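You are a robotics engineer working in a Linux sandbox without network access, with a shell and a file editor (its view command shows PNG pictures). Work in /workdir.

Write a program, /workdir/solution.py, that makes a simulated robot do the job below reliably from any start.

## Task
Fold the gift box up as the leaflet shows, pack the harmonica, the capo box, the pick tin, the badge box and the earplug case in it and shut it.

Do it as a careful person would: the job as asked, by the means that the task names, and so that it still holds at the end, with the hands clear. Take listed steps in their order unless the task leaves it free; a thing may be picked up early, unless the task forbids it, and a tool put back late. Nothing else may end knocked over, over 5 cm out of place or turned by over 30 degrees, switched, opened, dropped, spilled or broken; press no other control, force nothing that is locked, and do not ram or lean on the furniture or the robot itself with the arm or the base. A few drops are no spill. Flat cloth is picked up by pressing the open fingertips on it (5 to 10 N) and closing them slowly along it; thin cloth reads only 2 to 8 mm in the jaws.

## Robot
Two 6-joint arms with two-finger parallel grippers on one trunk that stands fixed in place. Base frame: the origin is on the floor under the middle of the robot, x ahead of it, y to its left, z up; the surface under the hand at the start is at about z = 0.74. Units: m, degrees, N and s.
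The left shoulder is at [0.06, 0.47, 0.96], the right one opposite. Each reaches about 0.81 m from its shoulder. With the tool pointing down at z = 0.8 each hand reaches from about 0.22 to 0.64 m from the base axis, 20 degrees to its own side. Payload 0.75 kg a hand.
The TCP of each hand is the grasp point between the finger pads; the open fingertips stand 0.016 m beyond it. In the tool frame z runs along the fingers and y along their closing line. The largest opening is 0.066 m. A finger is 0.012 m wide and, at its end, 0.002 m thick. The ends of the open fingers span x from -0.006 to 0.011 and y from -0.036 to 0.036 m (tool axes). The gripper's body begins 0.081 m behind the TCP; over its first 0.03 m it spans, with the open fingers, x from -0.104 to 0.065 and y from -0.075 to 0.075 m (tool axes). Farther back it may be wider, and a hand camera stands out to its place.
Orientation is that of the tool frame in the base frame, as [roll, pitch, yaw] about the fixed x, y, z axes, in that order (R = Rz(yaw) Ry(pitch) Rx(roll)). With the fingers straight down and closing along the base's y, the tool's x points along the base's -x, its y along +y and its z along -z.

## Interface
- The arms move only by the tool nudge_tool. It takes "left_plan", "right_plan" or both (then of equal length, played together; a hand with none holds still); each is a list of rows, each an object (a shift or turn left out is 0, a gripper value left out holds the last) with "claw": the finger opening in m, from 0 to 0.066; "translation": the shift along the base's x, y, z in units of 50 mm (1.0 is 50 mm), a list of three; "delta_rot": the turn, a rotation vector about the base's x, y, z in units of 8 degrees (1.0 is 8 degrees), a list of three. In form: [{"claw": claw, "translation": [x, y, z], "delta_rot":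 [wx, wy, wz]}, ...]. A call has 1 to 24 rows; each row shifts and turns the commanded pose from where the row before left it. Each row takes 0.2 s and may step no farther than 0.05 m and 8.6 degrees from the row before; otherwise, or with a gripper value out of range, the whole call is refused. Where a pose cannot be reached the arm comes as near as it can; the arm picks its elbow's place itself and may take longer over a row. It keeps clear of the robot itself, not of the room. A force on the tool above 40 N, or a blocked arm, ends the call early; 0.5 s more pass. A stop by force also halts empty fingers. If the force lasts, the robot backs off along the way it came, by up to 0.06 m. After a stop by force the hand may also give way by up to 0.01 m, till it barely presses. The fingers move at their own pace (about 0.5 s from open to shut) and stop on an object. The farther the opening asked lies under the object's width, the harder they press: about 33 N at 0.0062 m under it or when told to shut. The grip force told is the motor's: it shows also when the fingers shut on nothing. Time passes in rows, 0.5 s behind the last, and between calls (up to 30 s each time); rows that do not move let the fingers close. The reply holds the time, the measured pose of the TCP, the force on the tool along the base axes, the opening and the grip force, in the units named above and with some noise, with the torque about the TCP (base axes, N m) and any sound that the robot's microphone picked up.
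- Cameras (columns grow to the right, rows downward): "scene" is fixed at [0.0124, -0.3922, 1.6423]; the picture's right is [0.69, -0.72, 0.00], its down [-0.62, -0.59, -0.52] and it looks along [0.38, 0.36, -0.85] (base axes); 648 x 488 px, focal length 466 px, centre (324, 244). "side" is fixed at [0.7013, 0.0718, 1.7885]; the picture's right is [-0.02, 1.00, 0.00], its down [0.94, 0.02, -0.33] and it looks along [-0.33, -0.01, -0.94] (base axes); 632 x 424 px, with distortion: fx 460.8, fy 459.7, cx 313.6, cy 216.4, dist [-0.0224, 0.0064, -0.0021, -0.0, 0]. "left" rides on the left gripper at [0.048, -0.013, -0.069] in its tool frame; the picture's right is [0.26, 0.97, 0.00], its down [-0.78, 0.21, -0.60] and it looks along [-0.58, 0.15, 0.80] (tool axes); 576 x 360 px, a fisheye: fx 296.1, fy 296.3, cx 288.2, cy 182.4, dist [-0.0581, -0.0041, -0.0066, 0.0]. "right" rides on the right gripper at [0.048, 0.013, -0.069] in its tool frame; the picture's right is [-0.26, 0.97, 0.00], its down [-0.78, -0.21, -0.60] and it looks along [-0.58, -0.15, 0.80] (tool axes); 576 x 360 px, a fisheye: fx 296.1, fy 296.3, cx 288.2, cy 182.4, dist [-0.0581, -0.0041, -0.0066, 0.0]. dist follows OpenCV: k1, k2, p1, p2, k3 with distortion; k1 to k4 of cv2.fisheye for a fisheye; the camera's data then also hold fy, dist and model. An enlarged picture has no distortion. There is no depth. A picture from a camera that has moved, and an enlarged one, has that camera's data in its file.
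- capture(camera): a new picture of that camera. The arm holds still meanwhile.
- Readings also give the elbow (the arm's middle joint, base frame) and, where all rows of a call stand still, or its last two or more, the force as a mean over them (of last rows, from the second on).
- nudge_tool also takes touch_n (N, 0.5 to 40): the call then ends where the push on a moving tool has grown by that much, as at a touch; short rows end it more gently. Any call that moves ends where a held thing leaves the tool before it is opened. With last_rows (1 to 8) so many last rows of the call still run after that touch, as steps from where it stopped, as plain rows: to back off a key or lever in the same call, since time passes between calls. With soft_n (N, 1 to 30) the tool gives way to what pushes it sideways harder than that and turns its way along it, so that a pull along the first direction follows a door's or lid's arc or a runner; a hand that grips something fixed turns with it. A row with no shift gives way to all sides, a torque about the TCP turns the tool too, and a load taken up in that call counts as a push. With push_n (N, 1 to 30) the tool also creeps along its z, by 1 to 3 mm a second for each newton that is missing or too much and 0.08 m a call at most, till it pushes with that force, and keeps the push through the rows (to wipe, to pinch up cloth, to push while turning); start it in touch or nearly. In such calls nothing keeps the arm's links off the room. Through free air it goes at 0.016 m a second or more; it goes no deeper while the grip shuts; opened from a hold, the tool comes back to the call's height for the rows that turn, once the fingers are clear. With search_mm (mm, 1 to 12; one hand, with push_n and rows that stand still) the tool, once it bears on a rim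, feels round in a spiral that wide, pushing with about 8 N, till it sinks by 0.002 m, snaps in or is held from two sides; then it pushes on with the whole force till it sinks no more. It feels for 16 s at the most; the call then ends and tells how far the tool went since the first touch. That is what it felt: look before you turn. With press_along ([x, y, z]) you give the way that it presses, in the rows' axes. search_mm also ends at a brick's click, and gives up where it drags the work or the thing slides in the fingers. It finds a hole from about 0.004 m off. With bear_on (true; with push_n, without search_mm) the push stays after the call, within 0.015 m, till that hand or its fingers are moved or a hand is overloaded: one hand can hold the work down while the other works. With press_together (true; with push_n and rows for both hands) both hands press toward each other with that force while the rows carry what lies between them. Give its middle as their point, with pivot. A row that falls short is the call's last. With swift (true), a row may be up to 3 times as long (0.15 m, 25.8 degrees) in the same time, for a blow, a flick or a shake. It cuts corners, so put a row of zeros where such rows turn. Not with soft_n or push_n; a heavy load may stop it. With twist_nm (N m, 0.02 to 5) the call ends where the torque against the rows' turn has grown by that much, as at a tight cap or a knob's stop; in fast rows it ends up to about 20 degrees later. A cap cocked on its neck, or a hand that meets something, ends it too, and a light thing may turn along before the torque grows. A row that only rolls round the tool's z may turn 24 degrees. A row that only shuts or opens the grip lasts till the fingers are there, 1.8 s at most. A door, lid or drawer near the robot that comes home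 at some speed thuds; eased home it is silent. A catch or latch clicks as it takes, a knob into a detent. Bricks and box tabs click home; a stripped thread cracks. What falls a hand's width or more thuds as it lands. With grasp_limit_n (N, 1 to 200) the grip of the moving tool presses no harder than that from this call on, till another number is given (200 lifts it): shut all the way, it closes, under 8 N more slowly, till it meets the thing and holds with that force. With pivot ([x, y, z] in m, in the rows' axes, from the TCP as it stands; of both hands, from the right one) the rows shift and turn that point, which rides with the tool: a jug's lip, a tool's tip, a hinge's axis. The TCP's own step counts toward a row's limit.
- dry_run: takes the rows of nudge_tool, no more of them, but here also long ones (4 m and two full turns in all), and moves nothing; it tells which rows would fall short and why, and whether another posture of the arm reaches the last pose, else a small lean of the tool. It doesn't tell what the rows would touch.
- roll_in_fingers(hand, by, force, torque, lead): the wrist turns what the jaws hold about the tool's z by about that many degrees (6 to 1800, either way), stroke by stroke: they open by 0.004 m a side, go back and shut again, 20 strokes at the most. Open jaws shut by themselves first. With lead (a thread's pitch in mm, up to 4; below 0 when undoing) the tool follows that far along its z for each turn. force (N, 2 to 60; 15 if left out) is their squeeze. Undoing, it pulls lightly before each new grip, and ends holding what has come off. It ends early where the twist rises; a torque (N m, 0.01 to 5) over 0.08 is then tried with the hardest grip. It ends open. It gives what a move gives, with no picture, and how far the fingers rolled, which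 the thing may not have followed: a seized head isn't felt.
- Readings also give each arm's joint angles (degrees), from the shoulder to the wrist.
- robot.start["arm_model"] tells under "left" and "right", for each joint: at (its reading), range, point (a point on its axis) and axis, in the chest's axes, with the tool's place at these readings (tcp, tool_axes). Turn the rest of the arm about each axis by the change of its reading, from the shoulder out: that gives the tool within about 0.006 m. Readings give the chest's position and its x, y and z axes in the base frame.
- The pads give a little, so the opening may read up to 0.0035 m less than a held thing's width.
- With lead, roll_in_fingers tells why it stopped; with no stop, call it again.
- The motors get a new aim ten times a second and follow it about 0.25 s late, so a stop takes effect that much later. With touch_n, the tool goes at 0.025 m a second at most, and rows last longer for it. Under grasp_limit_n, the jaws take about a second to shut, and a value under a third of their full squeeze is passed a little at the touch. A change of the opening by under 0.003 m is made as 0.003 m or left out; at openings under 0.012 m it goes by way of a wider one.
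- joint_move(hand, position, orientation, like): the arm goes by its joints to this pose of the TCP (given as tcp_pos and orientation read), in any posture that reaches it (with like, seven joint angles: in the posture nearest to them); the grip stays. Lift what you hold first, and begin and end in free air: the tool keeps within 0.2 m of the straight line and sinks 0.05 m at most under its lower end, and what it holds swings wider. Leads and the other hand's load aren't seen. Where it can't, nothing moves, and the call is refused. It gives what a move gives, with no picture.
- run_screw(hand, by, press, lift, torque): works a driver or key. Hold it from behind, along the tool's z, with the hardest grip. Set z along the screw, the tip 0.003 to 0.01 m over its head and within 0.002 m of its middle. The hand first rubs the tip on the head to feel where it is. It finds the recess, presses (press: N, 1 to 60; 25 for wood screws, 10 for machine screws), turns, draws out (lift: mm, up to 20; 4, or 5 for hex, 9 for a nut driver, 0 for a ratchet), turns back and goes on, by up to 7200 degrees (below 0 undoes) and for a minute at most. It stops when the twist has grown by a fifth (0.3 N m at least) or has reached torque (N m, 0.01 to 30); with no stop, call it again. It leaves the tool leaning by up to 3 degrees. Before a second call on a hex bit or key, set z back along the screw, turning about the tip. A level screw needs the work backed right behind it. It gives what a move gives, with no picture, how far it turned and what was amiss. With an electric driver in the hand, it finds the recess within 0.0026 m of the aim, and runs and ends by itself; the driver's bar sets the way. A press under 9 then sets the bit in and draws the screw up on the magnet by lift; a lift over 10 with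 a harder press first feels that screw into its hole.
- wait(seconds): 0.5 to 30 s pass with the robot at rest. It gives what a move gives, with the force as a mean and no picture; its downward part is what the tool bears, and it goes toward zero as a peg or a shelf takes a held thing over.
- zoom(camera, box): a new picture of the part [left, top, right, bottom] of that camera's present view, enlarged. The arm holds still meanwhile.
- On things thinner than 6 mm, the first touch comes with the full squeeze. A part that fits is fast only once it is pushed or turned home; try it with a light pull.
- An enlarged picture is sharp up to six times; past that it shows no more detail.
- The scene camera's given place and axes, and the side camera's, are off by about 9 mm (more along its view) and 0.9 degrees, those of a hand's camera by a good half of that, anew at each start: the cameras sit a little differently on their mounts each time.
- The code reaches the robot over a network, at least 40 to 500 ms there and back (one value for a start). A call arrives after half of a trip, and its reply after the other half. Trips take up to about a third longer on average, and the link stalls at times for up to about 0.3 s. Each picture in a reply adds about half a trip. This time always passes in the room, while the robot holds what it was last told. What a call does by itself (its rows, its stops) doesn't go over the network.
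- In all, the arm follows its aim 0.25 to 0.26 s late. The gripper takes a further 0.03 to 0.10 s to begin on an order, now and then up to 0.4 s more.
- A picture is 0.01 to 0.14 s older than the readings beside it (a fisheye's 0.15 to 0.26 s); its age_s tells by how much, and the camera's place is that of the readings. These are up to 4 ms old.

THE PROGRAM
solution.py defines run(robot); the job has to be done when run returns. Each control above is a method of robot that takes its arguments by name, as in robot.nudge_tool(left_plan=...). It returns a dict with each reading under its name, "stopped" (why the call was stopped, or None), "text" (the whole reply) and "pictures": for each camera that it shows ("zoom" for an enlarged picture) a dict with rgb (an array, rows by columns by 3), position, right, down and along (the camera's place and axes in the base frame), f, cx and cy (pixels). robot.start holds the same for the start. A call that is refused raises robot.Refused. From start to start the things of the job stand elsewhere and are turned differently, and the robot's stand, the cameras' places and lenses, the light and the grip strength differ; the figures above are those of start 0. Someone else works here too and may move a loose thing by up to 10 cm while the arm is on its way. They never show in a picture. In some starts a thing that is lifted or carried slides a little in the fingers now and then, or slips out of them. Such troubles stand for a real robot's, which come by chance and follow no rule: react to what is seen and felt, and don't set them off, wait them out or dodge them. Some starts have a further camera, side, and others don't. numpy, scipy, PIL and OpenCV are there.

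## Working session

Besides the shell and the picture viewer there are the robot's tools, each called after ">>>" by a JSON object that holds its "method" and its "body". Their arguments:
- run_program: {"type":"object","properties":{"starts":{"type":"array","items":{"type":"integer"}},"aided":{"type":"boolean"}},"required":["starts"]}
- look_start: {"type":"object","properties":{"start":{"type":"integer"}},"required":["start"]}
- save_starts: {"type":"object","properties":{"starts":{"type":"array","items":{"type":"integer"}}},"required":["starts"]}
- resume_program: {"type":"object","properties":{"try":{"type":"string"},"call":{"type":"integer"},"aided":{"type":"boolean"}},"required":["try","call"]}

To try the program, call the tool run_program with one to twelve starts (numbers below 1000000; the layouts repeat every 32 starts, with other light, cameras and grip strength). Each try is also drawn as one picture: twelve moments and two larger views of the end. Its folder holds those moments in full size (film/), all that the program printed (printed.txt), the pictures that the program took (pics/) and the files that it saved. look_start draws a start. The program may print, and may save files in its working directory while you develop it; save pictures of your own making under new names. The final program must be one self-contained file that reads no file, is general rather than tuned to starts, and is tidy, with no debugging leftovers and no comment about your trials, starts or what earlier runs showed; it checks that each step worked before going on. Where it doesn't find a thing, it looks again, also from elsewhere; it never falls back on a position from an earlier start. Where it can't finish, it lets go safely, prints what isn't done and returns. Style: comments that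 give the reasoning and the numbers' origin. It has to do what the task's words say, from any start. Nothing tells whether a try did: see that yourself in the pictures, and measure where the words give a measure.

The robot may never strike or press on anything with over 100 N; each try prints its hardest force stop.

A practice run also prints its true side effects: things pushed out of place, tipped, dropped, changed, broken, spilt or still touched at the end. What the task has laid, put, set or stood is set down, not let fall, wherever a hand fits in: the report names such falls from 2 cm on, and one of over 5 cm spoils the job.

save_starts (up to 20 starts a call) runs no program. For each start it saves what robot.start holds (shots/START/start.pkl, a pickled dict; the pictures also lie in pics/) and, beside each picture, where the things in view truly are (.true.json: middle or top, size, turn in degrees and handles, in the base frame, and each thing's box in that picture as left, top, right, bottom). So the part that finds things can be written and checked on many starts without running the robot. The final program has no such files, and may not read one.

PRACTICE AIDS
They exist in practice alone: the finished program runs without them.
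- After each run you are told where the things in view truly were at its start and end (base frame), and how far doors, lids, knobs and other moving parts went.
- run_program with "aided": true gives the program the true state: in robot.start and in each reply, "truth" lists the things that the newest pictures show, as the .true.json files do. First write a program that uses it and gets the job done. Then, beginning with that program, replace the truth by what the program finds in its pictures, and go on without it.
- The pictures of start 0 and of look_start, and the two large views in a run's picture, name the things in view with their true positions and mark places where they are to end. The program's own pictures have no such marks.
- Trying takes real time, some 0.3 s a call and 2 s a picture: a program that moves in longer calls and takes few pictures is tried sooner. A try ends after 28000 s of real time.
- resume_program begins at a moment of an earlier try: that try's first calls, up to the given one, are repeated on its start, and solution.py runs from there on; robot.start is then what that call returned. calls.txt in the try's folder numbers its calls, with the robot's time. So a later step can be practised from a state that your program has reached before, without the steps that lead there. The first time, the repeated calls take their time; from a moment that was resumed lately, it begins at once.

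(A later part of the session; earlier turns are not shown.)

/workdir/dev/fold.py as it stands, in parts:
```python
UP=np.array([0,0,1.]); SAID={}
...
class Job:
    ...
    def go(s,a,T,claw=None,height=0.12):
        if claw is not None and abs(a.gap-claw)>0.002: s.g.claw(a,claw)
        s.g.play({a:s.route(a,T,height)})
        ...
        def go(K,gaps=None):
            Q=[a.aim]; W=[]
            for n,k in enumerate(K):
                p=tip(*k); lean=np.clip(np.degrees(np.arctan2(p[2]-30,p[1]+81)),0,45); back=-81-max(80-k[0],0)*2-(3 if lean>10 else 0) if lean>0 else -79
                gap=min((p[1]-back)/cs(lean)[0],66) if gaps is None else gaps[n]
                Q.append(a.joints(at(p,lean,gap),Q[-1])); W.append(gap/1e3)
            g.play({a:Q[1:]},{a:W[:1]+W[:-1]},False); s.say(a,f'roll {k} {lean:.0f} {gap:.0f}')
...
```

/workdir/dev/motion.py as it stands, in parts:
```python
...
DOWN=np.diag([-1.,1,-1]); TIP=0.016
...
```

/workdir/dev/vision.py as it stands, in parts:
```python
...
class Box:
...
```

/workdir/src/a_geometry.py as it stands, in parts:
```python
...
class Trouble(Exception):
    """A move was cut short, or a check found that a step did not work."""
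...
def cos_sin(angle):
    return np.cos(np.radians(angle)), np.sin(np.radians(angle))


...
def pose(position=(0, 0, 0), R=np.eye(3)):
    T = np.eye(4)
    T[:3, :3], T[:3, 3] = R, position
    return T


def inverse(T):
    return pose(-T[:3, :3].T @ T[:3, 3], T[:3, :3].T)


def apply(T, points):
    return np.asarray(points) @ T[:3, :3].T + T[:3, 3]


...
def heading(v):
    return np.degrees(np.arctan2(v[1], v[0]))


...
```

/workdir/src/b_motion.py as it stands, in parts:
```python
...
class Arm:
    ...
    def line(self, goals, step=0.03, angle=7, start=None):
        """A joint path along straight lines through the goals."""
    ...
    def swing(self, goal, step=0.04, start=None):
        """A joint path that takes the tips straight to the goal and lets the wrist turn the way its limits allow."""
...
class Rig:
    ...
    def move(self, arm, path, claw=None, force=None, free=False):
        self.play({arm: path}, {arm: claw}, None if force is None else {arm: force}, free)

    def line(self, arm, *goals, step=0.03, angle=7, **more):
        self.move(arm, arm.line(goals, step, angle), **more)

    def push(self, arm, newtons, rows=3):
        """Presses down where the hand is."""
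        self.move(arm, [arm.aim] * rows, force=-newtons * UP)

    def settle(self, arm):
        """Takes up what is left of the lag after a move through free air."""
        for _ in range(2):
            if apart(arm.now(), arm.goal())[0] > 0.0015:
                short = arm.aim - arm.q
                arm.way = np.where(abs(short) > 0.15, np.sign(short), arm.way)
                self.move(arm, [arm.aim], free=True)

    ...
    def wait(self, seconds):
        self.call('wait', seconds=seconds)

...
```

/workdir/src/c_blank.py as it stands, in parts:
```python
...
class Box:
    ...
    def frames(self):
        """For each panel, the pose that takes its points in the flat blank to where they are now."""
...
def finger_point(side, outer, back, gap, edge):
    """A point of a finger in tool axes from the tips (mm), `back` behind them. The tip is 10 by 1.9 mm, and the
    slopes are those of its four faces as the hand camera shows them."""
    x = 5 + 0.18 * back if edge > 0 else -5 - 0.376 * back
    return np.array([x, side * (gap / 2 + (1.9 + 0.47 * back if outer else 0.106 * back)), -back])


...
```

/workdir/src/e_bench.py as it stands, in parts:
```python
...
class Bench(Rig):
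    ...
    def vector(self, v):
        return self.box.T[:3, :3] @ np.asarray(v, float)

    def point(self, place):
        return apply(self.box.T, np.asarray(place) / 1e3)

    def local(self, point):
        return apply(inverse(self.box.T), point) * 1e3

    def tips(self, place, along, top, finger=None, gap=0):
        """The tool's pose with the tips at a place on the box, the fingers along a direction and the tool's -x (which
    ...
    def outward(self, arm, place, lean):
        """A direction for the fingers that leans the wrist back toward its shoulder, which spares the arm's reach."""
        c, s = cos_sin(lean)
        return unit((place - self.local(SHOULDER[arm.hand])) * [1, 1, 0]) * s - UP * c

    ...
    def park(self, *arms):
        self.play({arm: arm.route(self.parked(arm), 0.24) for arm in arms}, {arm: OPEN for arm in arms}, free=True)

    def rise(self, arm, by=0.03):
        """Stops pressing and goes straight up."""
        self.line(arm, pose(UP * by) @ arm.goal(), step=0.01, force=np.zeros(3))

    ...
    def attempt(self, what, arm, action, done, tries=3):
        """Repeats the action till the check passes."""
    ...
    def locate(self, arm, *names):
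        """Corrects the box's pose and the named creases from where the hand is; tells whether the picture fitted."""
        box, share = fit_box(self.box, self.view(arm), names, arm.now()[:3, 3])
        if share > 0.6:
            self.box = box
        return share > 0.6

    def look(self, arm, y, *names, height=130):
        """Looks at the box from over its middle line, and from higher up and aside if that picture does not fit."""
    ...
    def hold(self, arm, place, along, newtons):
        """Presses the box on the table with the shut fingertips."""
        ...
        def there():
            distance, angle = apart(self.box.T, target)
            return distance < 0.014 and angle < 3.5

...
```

View /workdir/tmp/m.png

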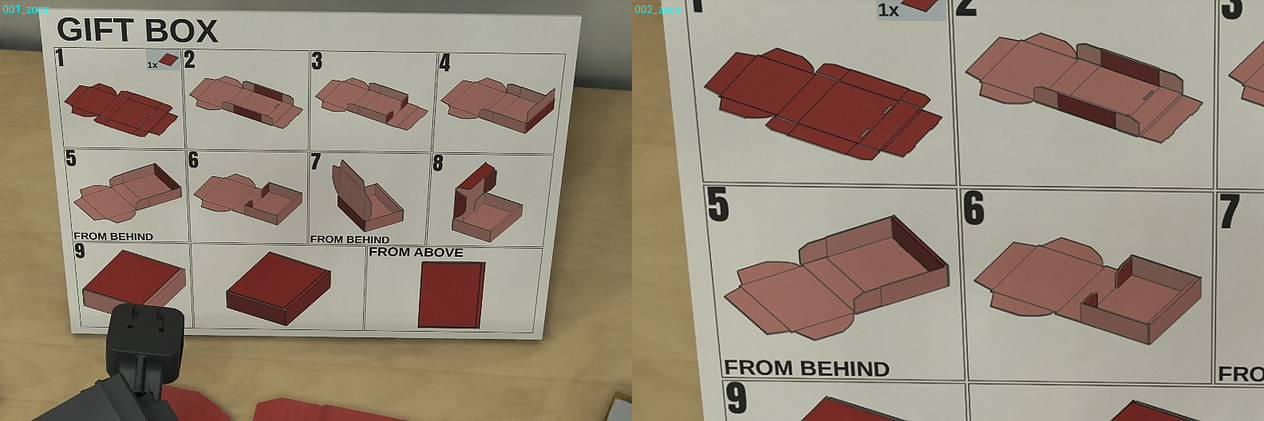

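```bash
cd /workdir; ls runs/045_start23 runs/057_start23; for r in 045 046; do f=$(ls runs/${r}_start23/*.py 2>/dev/null | head -1); [ -n "$f" ] && sed -n '/^def body/,$p' $f; done; cat tmp/slots.py; cat runs/057_start23/printed.txt | cut -c1-170; sed -n 1,12p runs/043_start23/printed.txt | cut -c1-200
```

```text
runs/045_start23:
calls.txt
film
film.png
log.pkl
pics
printed.txt
solution.py
states.pkl

runs/057_start23:
calls.txt
film
film.png
log.pkl
pics
printed.txt
solution.py
states.pkl
def body(g,j,box,F,B):
    box.ang.update({'front':90,'top':59,'inner':120,'front ear-':90,'front ear+':90})
    z=(0.6,-0.42,-1); top=(0,-1,0)
    g.line(F,j.hand((3,-73,12),(-0.25,0,-1),(1,0,0)),turn=4,free=False); j.say(F,'leant')
    j.let_go(B,0.08)
    mid=j.local(F.now()[:3,3]); print('pinch at',mid)
    p=np.array([-65,mid[1]+3,59.])
    g.swing(B,j.hand(p+[-10,20,30],z,top)); g.line(B,j.hand(p+[0,0,8],z,top),step=0.01); g.settle(B); j.say(B,'over')
    g.line(B,j.hand(p,z,top),step=0.004,free=False); B.point=np.zeros(3); j.say(B,'on')
    for f in (10,16,22,28):
        g.push(B,-f*UP); j.say(B,f'push {f} {B.F.round()} {j.local(B.now()[:3,3]).round(1)}')
    peek(g,j.pt((0,-60,20)),0.4)
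    j.let_go(B,0.01); g.line(B,j.hand(p+[-30,60,60],z,top)); j.say(B,'off'); g.claw(F,0.03); j.say(F,'open'); j.let_go(F,0.07); j.say(F,'free'); peek(g,j.pt((0,-60,20)),0.4)
def run(robot): session(robot,'044_start23',232,body)
def body(g,j,box,F,B):
    for lim in (10,6,4):
        g.claw(F,0.0,lim); j.say(F,f'limit {lim} {g.last["right_grasp_force"]} {j.local(B.now()[:3,3]).round(1)} {B.F.round()}')
    g.claw(F,0.013,200); j.say(F,f'13 {j.local(B.now()[:3,3]).round(1)} {B.F.round()}')
    g.claw(F,0.0,12); j.say(F,f'12N {j.local(B.now()[:3,3]).round(1)} {B.F.round()}')
    g.claw(F,0.0,200); j.say(F,f'33N {j.local(B.now()[:3,3]).round(1)} {B.F.round()}')
    z=(0.6,-0.42,-1); top=(0,-1,0); p=np.array([-65,-70,59.])
    j.let_go(B,0.01); g.line(B,j.hand(p+[-30,60,60],z,top)); j.say(B,'off'); g.claw(F,0.016); j.say(F,'open'); g.claw(F,0.066); j.say(F,'open'); j.let_go(F,0.07); j.say(F,'free'); g.snap('right')
def run(robot): session(robot,'045_start23',243,body)
import numpy as np,itertools
from scipy.optimize import minimize
S=np.array([(102,27),(82,36),(56,40),(72,34),(42,42)])/2
def gap(c1,h1,c2,h2,r=False):
    d=abs(c1-c2)-h1-h2
    return np.linalg.norm(np.maximum(d,0)) if (d>0).all() else d.max()
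def slacks(P,o):
    out=[]
    H=[S[i][::-1] if o[i] else S[i] for i in range(5)]
    for i in range(5):
        c,h=P[i],H[i]; out+=[86-abs(c[0])-h[0],c[1]-h[1]+60,66-c[1]-h[1]]
        k=0 if o[i] else 1
        out+=[95-12-abs(c[0])-h[0]] if k==0 else [c[1]-h[1]+68-12,72-12-c[1]-h[1]]
        for j in range(i):
            out.append(gap(c,h,P[j],H[j]) if i<4 else gap(c,0*h,P[j],H[j])-21)
            f=np.array([9.,9]); f[k]=h[k]+8; out.append(gap(c,f,P[j],H[j]))
    return np.array(out)
rng=np.random.default_rng(0); res=[]
for o in itertools.product((0,1),repeat=5):
    best=(-99,)
    for t in range(10):
        x=np.r_[(rng.uniform(-1,1,(5,2))*[55,40]).ravel(),-20]
        r=minimize(lambda x:-x[-1],x,method='SLSQP',constraints={'type':'ineq','fun':lambda x:slacks(x[:-1].reshape(5,2),o)-x[-1]},options={'maxiter':30})
        v=slacks(r.x[:-1].reshape(5,2),o).min()
        if v>best[0]: best=(round(v,1),o,r.x[:-1].round().reshape(5,2).tolist())
    res.append(best)
for b in sorted(res)[::-1][:8]: print(b)
442 out [4 1 4] gap 0.0 [0.403, -0.078, 0.742] -2.0 inner wall:91 wall top:88 front wall:90 -lid wing:90 -side:89 lid flap:70 lid:53 +lid wing:95 +side:89
444 a 58 bias [ 0.    0.   -4.88] [ 4 -1  5] gap 0.0 [0.403, -0.078, 0.741] -2.0 lid:57
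446 let go [4 0 4] gap 0.0 [0.403, -0.078, 0.741] -2.0 back wall:90
447 b 66 bias [ 0.    0.   -4.88] [3 0 6] gap 0.0 [0.403, -0.078, 0.741] -2.0 lid:65
448 ready [ 0  0 -1] gap 0.0 [0.403, -0.078, 0.741] -2.0 
[-2.61  3.21  1.72]
449 horn -85 [ 1 -1 -1] gap 0.0 [0.403, -0.078, 0.741] -2.0 
450 horn -70 [ 1 -1 -2] gap 0.0 [0.403, -0.078, 0.741] -2.0 lid flap:92 lid:67
451 horn -61 [ 2 -2 -3] gap 0.0 [0.403, -0.078, 0.741] -2.0 lid flap:103
452 c 71 bias [ 0.    0.   -4.88] [4 0 5] gap 0.0 [0.404, -0.075, 0.741] -2.0 lid:71
454 c 76 bias [ 0.    0.   -4.88] [4 0 5] gap 0.0 [0.404, -0.073, 0.741] -2.0 lid flap:96 lid:78
456 c 79 bias [ 0.    0.   -4.88] [3 1 5] gap 0.0 [0.404, -0.073, 0.741] -2.0 lid flap:93 lid:83
458 away [1 1 0] gap 0.0 [0.404, -0.073, 0.741] -2.0 
459 d 85 bias [ 0.    0.   -4.88] [2 1 1] gap 0.0 [0.404, -0.073, 0.741] -2.0 lid flap:89 lid:90
460 d 90 bias [ 0.    0.   -4.88] [ 4 -1  6] gap 0.0 [0.404, -0.073, 0.741] -2.0 lid flap:87 lid:92
461 8 [ 4 -1  1] gap 0.0 [0.404, -0.073, 0.741] -2.0 lid:94
463 off [ 1  0 -3] gap 0.0 [0.404, -0.073, 0.742] -2.0 lid flap:85
464 off [ 1  0 -3] gap 0.0 [0.404, -0.073, 0.742] -2.0 
{'inner wall': 91.5, 'wall top': 87.7, 'front wall': 89.5, '-lid wing': 90.0, '-side': 89.7, 'lid flap': 84.9, 'lid': 94.9, '+lid wing': 94.6, '+side': 89.7}
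{'inner wall': 91.5, 'wall top': 87.7, 'front wall': 89.5, '-lid wing': 90.0, '-side': 89.7, 'lid flap': 84.9, 'lid': 94.9, '+lid wing': 94.6, '+side': 89.7}
last call 468
pressed 143.6 [-22. -20.  20.] [-6.  4.  9.]
free 78.8 [11. 14. -5.] [-1.  1.  1.]
pressed 143.5 [-18. -17.  19.] [-7.  4.  8.]
held 151.8 [-8. -6. 10.] [-1.  3.  3.]
free 90.6 [11. 13. -6.] [ 0.  1. -0.]
pressed 148.1 [-19. -17.  14.] [-3.  2.  5.]
free 90.6 [10. 13. -5.] [-1.  3.  0.]
later 90.5 [ 4.  6. -4.] [-2.  3.  3.]
pressed 143.1 [10.  1. 19.] [18. -1. 20.]
free 80.5 [-18. -13.   1.] [-0.  0.  1.]
pressed 144.1 [ 8. -0. 19.] [17. -0. 19.]
held 161.3 [ 4. -2. 11.] [11.  0.  9.]
```

```bash
cd /workdir; cat > src/f_folds.py <<'EOF'
# ----------------------------------------------------------------------------------------------------------- folding

# The way the front wall rolls over: the angles of its three creases, and how far down the inner wall the finger is.
ROLL = [(35, 11, 55, 33), (50, 12, 57, 33), (64, 13, 60, 33), (74, 15, 65, 33), (80, 20, 72, 33), (83, 26, 82, 34),
        (84, 33, 93, 36), (85, 42, 106, 39), (86, 52, 118, 42), (88, 60, 119, 42)]
KEEPS = 0.6  # the share of any further bend that a crease keeps, once it is bent past 14 degrees


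class Folder(Bench):
    """The single folds."""

    def on_panel(self, name, flat, angles):
        """Where a point of the flat blank (mm) lies at these crease angles, and the panel's axes there."""
        frame = Box(angle=angles).frames()[name]
        return apply(frame, np.divide(flat, 1e3)) * 1e3, frame[:3, :3]

    def bent(self, arm, y, name, low, high=180, also=()):
        self.look(arm, y, name, *also)
        return low <= self.box.angle[name] <= high

    def crease(self, arm, name, pin, out, width, top, beside=(), tilt=0, most=45, slightly=False):
        """Raises a panel that lies flat, `out` from the pin. One fingertip pins the card just inside the crease. The
        other slides in over the table to the panel's edge and lifts it as the hand leans. After each stroke the panel
        stays a little higher, till the finger gets under it and clamps it; a last lean of `most` then sets the crease."""
        pin, out = pin + UP * 2.5, np.array(out)
        level = -1.9  # the lean that has one tip on the card and the other on the table
        stance = np.array([level, OPEN])

        def at(lean, gap, height=0):
            (c, s), (upright, aside) = cos_sin(lean), cos_sin(tilt)
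            along = (out * s - UP * c) * upright + np.cross(UP, out) * aside
            x = np.cross(out * c + UP * s, along)
            return self.tips(pin + UP * (height + 5 * abs(aside)), along, x * np.sign(x @ top), -out, gap)

        def lean_to(gap, *leans, **more):
            """Turns about the pinning fingertip; each lean comes with its degrees a row."""
            goals = []
            for lean, step in leans:
                count = int(max(abs(stance - (lean, gap)) / (step, 10))) + 1
                goals += [at(*stage) for stage in np.linspace(stance, (lean, gap), count + 1)[1:]]
                stance[:] = lean, gap
            arm.contact = apply(inverse(goals[-1]), self.point(pin))
            self.line(arm, *goals, step=1, angle=90, **more)

        def land():
            self.go(arm, at(level, OPEN, 28), OPEN)
            self.locate(arm, *beside)
            self.line(arm, at(level, OPEN, 7), step=0.006, free=True)
            arm.contact = apply(inverse(arm.goal()), self.point(pin))
            self.line(arm, at(level, OPEN), step=0.004)
            self.push(arm, 14)
            stance[:] = level, OPEN
            for _ in range(2):
                y = arm.now()[:3, 1]
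                wrong = np.degrees(np.arcsin(y[2] * np.sign(y @ self.vector(out)))) - level
                if abs(wrong) > 0.35:
                    lean_to(OPEN, (stance[0] - wrong, 1))

        def strokes():
            for stroke in range(6):
                flat = self.box.angle[name] < 8
                self.claw(arm, width - 13 if flat else 0, limit=8)  # more than 8 N would buckle the panel
                lean_to(arm.gap, (stance[0], 1))
                if arm.gap > 6:
                    lean_to(arm.gap, *([(18, 1.5), (29, 2)] if flat else [(18, 3), (45, 3)]))
                if arm.gap < (width - 10 if flat else 1.2):
                    return  # the finger has slipped over the edge
                if arm.gap < 20 and not slightly:
                    if arm.gap > 5:
                        lean_to(CARD, (15, 5), force=-5 * UP)
                    self.claw(arm, 0, limit=16)
                    lean_to(CARD, (most, 4), force=-8 * UP)
                    lean_to(CARD, (-10, 6), force=-3 * UP)
                    self.box.angle[name] = 70
                    return
                self.box.angle[name] = 11 if flat else 27 if stroke < 2 else 38
                if arm.gap < 30:
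                    lean_to(arm.gap, (10, 5), force=-3 * UP)
                else:
                    self.push(arm, 3, rows=2)
                lean_to(OPEN, (level, 5), claw=OPEN)
                if slightly and not flat:
                    return
                self.push(arm, 14, rows=2)

        def action():
            land()
            strokes()
            self.line(arm, pose(UP * 0.008) @ arm.goal(), step=0.003, force=np.zeros(3),
                      claw=arm.gap + 25 if 1.2 < arm.gap < 38 else None)
            self.rise(arm, 0.07)

        y = np.clip(pin[1] - 70 if arm is self.front else pin[1] + 20, -150, 240)
        self.attempt(f'raise the {name}', arm, action, lambda: self.bent(arm, y, name, 20 if slightly else 45, also=beside), 5)

    def overbend(self, arm, name, hinge, radius, along, most, y, also=()):
        """Lays a raised panel over inward with one open fingertip and keeps it there, so that it springs back upright."""
        out = np.array([np.sign(hinge[0]), 0, 0])

        def at(angle, off=0):
            c, s = cos_sin(angle)
            place = hinge + out * (radius * c + 1.5 * s + off) + UP * (1.5 + radius * s - 1.5 * c)
            return self.tips(place, along, TO_FRONT, out, OPEN)

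        def action():
            self.go(arm, at(90, 32), OPEN)
            self.line(arm, *map(at, range(90, 141, 10)), step=0.008)
            self.line(arm, *map(at, np.r_[147:most - 2:7, most]), step=0.003)
            self.wait(25)
            self.line(arm, *map(at, (150, 130, 110, 90)), at(90, 16), step=0.012)
            self.rise(arm)
            self.box.angle[name] = 90

        def upright():
            nonlocal most
            done = self.bent(arm, y, name, 87, also=also)
            most = min(most + (94 - self.box.angle[name]) / KEEPS, 176)
            return done

        self.attempt(f'set the {name} upright', arm, action, upright)

    def front_ear(self, side):
        """Grips an ear low down and swings it round its crease, far enough for it to stay across the front."""
        arm, name = self.front, WHICH[side] + 'front ear'

        def at(angle):
            place, axes = self.on_panel(name, (117 * side, -121, 1.5), {WHICH[side] + 'side': 88, name: angle})
            along = self.outward(arm, place, 12)
            return self.tips(place, along - axes[:, 2] * (along @ axes[:, 2]), side * axes[:, 1])

        def action():
            start = np.clip(self.box.angle[name], -15, 70)
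            self.go(arm, at(start), OPEN)
            self.claw(arm, 0)
            if arm.gap < 1:
                raise Trouble('the ear is not between the fingers')
            self.line(arm, *map(at, np.arange(145, start, -7)[::-1]), angle=8)
            self.wait(8)
            self.line(arm, *map(at, np.linspace(145, 105, 4)), step=0.02)
            self.line(arm, *map(at, (95, 85, 78)), step=0.02, claw=12)
            self.claw(arm, 30)
            self.rise(arm, 0.06)
            self.box.angle[name] = 84

        self.attempt(f'fold the {name} in', arm, action, lambda: self.bent(arm, -130, name, 68, also=['inner']))

    def roll(self):
        """Rolls the front wall over the ears. The shut fingers scoop it up; then one finger goes on to curl the inner
        wall over while the other backs the front wall, till the two walls are pinched together."""
        arm = self.front

        def face(front, top, inner, down):
            angles = {'front': front, 'top': top, 'inner': inner}
            if front + top + inner >= 70:
                return self.on_panel('inner', (0, -136.4 - down, 0), angles)[0]
            c, s = cos_sin(70)  # a wall that still lies low rests with its edge on the leaning finger
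            return self.on_panel('inner', (0, -188.4, 0), angles)[0] - (52 - down) * np.array([0, -c, s])

        def at(place, lean, gap):
            c, s = cos_sin(lean)
            return self.tips(place, (0, s, -c), AWAY, (0, c, s), gap)

        def follow(stages, gaps=None):
            goals, openings = [], []
            for i, stage in enumerate(stages):
                place = face(*stage)
                lean = np.clip(heading((place[1] + 81, place[2] - 30)), 0, 45)
                backing = -81 - 2 * max(80 - stage[0], 0) - 3 * (lean > 10) if lean > 0 else -79
                openings.append(min((place[1] - backing) / cos_sin(lean)[0], OPEN) if gaps is None else gaps[i])
                goals.append(at(place, lean, openings[-1]))
            self.line(arm, *goals, step=1, angle=90, claw=openings[:1] + openings[:-1])  # the fingers lead the arm

        def between(*stages):
            return np.concatenate([np.linspace(a, b, 5)[1:] for a, b in zip(stages, stages[1:])])

        now = (*(self.box.angle[name] for name in ('front', 'top', 'inner')), 33)
        if now[0] < 25:
            self.go(arm, at(face(*now) - (0, 16, 0), 45, 0), 0)
            self.line(arm, at(face(*now) - (0, 3, 0), 45, 0), step=0.007, free=True)
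            follow(between(now, (12, 7, 46, 33), ROLL[0]), [0] * 8)
            follow([ROLL[0]] * 9, [14, 21, 28, 35, 42, 50, 58, OPEN, OPEN])
            stages = ROLL
        else:  # sprung back from an earlier try
            self.go(arm, at(face(*now) + (0, -4, 8), 45, OPEN), OPEN)
            stages = [now] + [stage for stage in ROLL if sum(stage[:3]) > sum(now[:3])]
        self.box.angle.update(front=52, top=41, inner=71)  # where it springs back to unless the tabs catch
        for stage, following in zip(stages, stages[1:]):
            follow(between(stage, following))
        self.line(arm, self.tips((0, -73, 16), DOWN, AWAY), claw=6)
        self.line(arm, self.tips((0, -73, 7), DOWN, AWAY), step=0.003)
        if not 6 < arm.gap < 14:
            raise Trouble('the two walls are not pinched together')

    def press_home(self):
        """The rear hand presses on the roll while the front hand squeezes and eases it, which walks the two tabs down
        into their slots; each clicks. A firmer push then seats the roll, so that the flap will have room behind it."""
        front, rear = self.front, self.rear

        def at(offset):
            return self.tips(spot + offset, (0.6, -0.42, -1), TO_FRONT)

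        clicks = self.clicks
        self.line(front, self.tips((3, -73, 12), (-0.25, 0, -1), AWAY), angle=4)  # makes room for the other gripper
        self.rise(rear, 0.08)
        spot = np.array([-65, self.local(front.now()[:3, 3])[1] + 3, 59])
        self.move(rear, rear.swing(at((-10, 20, 30))), free=True)
        try:
            self.line(rear, at((0, 0, 8)), step=0.01, free=True)
            self.settle(rear)
            self.line(rear, at((0, 0, 0)), step=0.004)
            rear.contact = np.zeros(3)
            self.push(rear, 28, rows=8)
            for squeeze in range(10):
                self.claw(front, 0)
                self.claw(front, 13)
                if self.clicks >= clicks + 2:
                    self.box.angle.update(front=90, top=90, inner=90)
                    break
                if squeeze == 3:
                    self.push(rear, 33)
            for newtons in (32, 35):
                self.push(rear, newtons)
                self.wait(4)
        finally:
            self.rise(rear, 0.01)
            self.line(rear, at((-30, 60, 60)))

    def back_ear(self, side):
        """Pushes a back ear round with the shut fingertips."""
        arm, name = self.rear, WHICH[side] + 'back ear'
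        hinge = np.array([96.5 * side, 73.3, 38])
        along, top = self.outward(arm, hinge, 27 if side == FAR else 5), (-0.3, 1, 0) if side == FAR else TO_FRONT
        axes = self.box.T[:3, :3].T @ self.tips(hinge, along, top)[:3, :3]
        ends = np.array([finger_point(finger, True, back, 0, edge)  # what of the fingers is below the ear's top
                         for finger, back, edge in product((1, -1), (0, 16), (1, -1))]) @ axes.T

        def at(angle, off=0):
            c, s = cos_sin(angle)
            normal = np.array([side * c, s, 0])
            foremost = ends[(ends @ normal).argmin()] * (1, 1, 0)
            return self.tips(hinge + 36 * np.array([-side * s, c, 0]) + normal * (1.5 + off) - foremost, along, top)

        def action():
            start = self.box.angle[name]
            self.go(arm, at(start, 12), 0)
            self.line(arm, *map(at, np.arange(148, start, -12)[::-1]), step=0.012)
            self.wait(20)
            self.line(arm, *map(at, np.linspace(148, 90, 5)), at(90, 10), step=0.015)
            self.rise(arm, 0.05)
            self.box.angle[name] = 90

        self.attempt(f'fold the {name} in', arm, action, lambda: self.bent(arm, 130, name, 75))

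    def lift_lid(self):
        """Bends the back wall up by the near wing, so that a hand can get under the lid."""
        arm = self.rear

        def at(angle, up=0):
            (place, axes), (c, s) = self.on_panel('lid', (-91.8, 192, 24 + up), {'back': angle}), cos_sin(38)
            return self.tips(place, axes @ (0, -s, -c), axes @ TO_FRONT)

        start = self.box.angle['back']
        self.go(arm, at(start), 30)
        self.claw(arm, 0, limit=20)
        if arm.gap < 1:
            raise Trouble('the wing is not between the fingers')
        self.line(arm, *map(at, np.linspace(start, 54, 12)[1:]))
        self.wait(8)
        self.line(arm, *map(at, np.linspace(54, 30, 6)[1:]))
        self.claw(arm, 30)
        self.line(arm, at(30, 45))
        self.box.angle['back'] = 24

    def on_lid(self, back, lid, up, off=0):
        """The shut fingertips on the lid's outer face, `up` mm from its crease."""
        lean = np.interp(back + lid, [25, 55, 90, 180], [50, 62, 62, 38])
        (c, s), corner = cos_sin(lean), 5 * abs(cos_sin(back + lid + lean - 90)[0])
        place = self.on_panel('lid', (0, 129.6 + up, -corner - off), {'back': back, 'lid': lid})[0]
        return self.tips(place, (0, -s, -c), (0, -c, s))

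    def get_behind_lid(self):
        first = self.on_lid(self.box.angle['back'], self.box.angle['lid'], 125, 28)
        self.go(self.rear, pose(self.vector((0, 0.05, 0))) @ first, 0, height=0.2)
        self.line(self.rear, first, step=0.02, free=True)

    def raise_back(self):
        """Stands the back wall up. The fingers slide down the lid meanwhile, so that its own crease stays open."""
        self.get_behind_lid()
        for stage in ((38, 5, 125, 10), (50, 10, 105), (65, 8, 65), (80, 5, 30), (90, 5, 12, -3)):
            if stage[0] > self.box.angle['back']:
                self.line(self.rear, self.on_lid(*stage), step=0.015)
        self.wait(10)
        self.line(self.rear, *(self.on_lid(*stage) for stage in ((80, 5, 30), (65, 5, 55), (50, 5, 80, 5),
                                                                 (45, 5, 80, 25), (45, 5, 125, 40))), step=0.02)
        self.line(self.rear, pose(self.vector((0, 0.05, 0))) @ self.rear.goal())
        self.box.angle['back'] = 50

    def close_lid(self):
        """The rear hand swings the lid over. The flap would land on the front wall, so the front hand's fingers stand
        there as a shoehorn. From then on the rear hand goes only straight down, since it would drag the light box."""
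        front, rear, bias = self.front, self.rear, 0

        def horn(y, z):
            c, s = cos_sin(25)
            return self.tips((0, y - 2, z), (0, s, -c), AWAY)

        def lower(angle):
            nonlocal bias  # the lid's push and the joints' friction keep the hand a few millimetres high
            (c, s), (run, rise) = cos_sin(50), cos_sin(angle)
            goal = self.tips((0, -32, 57.6 + (108.5 * run + 1.5) / rise), (0, -s, -c), (0, -c, s))
            for _ in range(2):
                self.line(rear, pose(UP * bias) @ goal, step=0.006)
                high = rear.now()[2, 3] - goal[2, 3]
                if high < 0.002:
                    return
                if bias - high < -0.015:
                    raise Trouble('the lid does not go down')
                bias -= high

        self.hold(front, (0, -73, 54), (0, 1, -1), 12)
        self.get_behind_lid()
        back, lid = self.box.angle['back'] - 5, self.box.angle['lid'] + 5
        self.box.angle.update(back=85, lid=55)  # about where the lid comes to rest if it is let go early
        self.line(rear, *(self.on_lid(angle, lid, 85) for angle in np.r_[back:90:8, 90]))
        self.line(rear, *(self.on_lid(90, angle, 85) for angle in np.r_[min(lid + 5, 50):53:6, 57]))
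        self.line(rear, self.on_lid(90, 55, 128), step=0.01)
        lower(58)
        self.rise(front, 0.002)
        self.line(front, self.tips((0, -120, 70), (0, 1, -1), AWAY))
        lower(66)
        self.move(front, front.swing(horn(-115, 82)), free=True)
        for y, z in ((-85, 72), (-70, 63), (-61, 61)):
            self.line(front, horn(y, z), step=0.005)
        for angle, y in ((71, -62), (76, -64), (79, -66)):
            lower(angle)
            self.line(front, horn(y, 61))
        self.line(front, horn(-130, 85), step=0.012)
        lower(85)
        self.wait(10)
        self.box.angle.update(back=90, lid=90, flap=90)
        self.rise(rear, 0.06)
        self.park(rear)

    def press_seam(self):
        """One fingertip on the lid and one on the front wall press the lid flush and no farther."""
        arm = self.front
        self.go(arm, self.tips((0, -61, 72), DOWN, AWAY), 24)
        self.line(arm, self.tips((0, -61, 56), DOWN, AWAY), step=0.003)
        arm.contact = np.zeros(3)
        self.push(arm, 10)
        self.wait(25)
        self.rise(arm)
EOF
```

```text
(no output)
```

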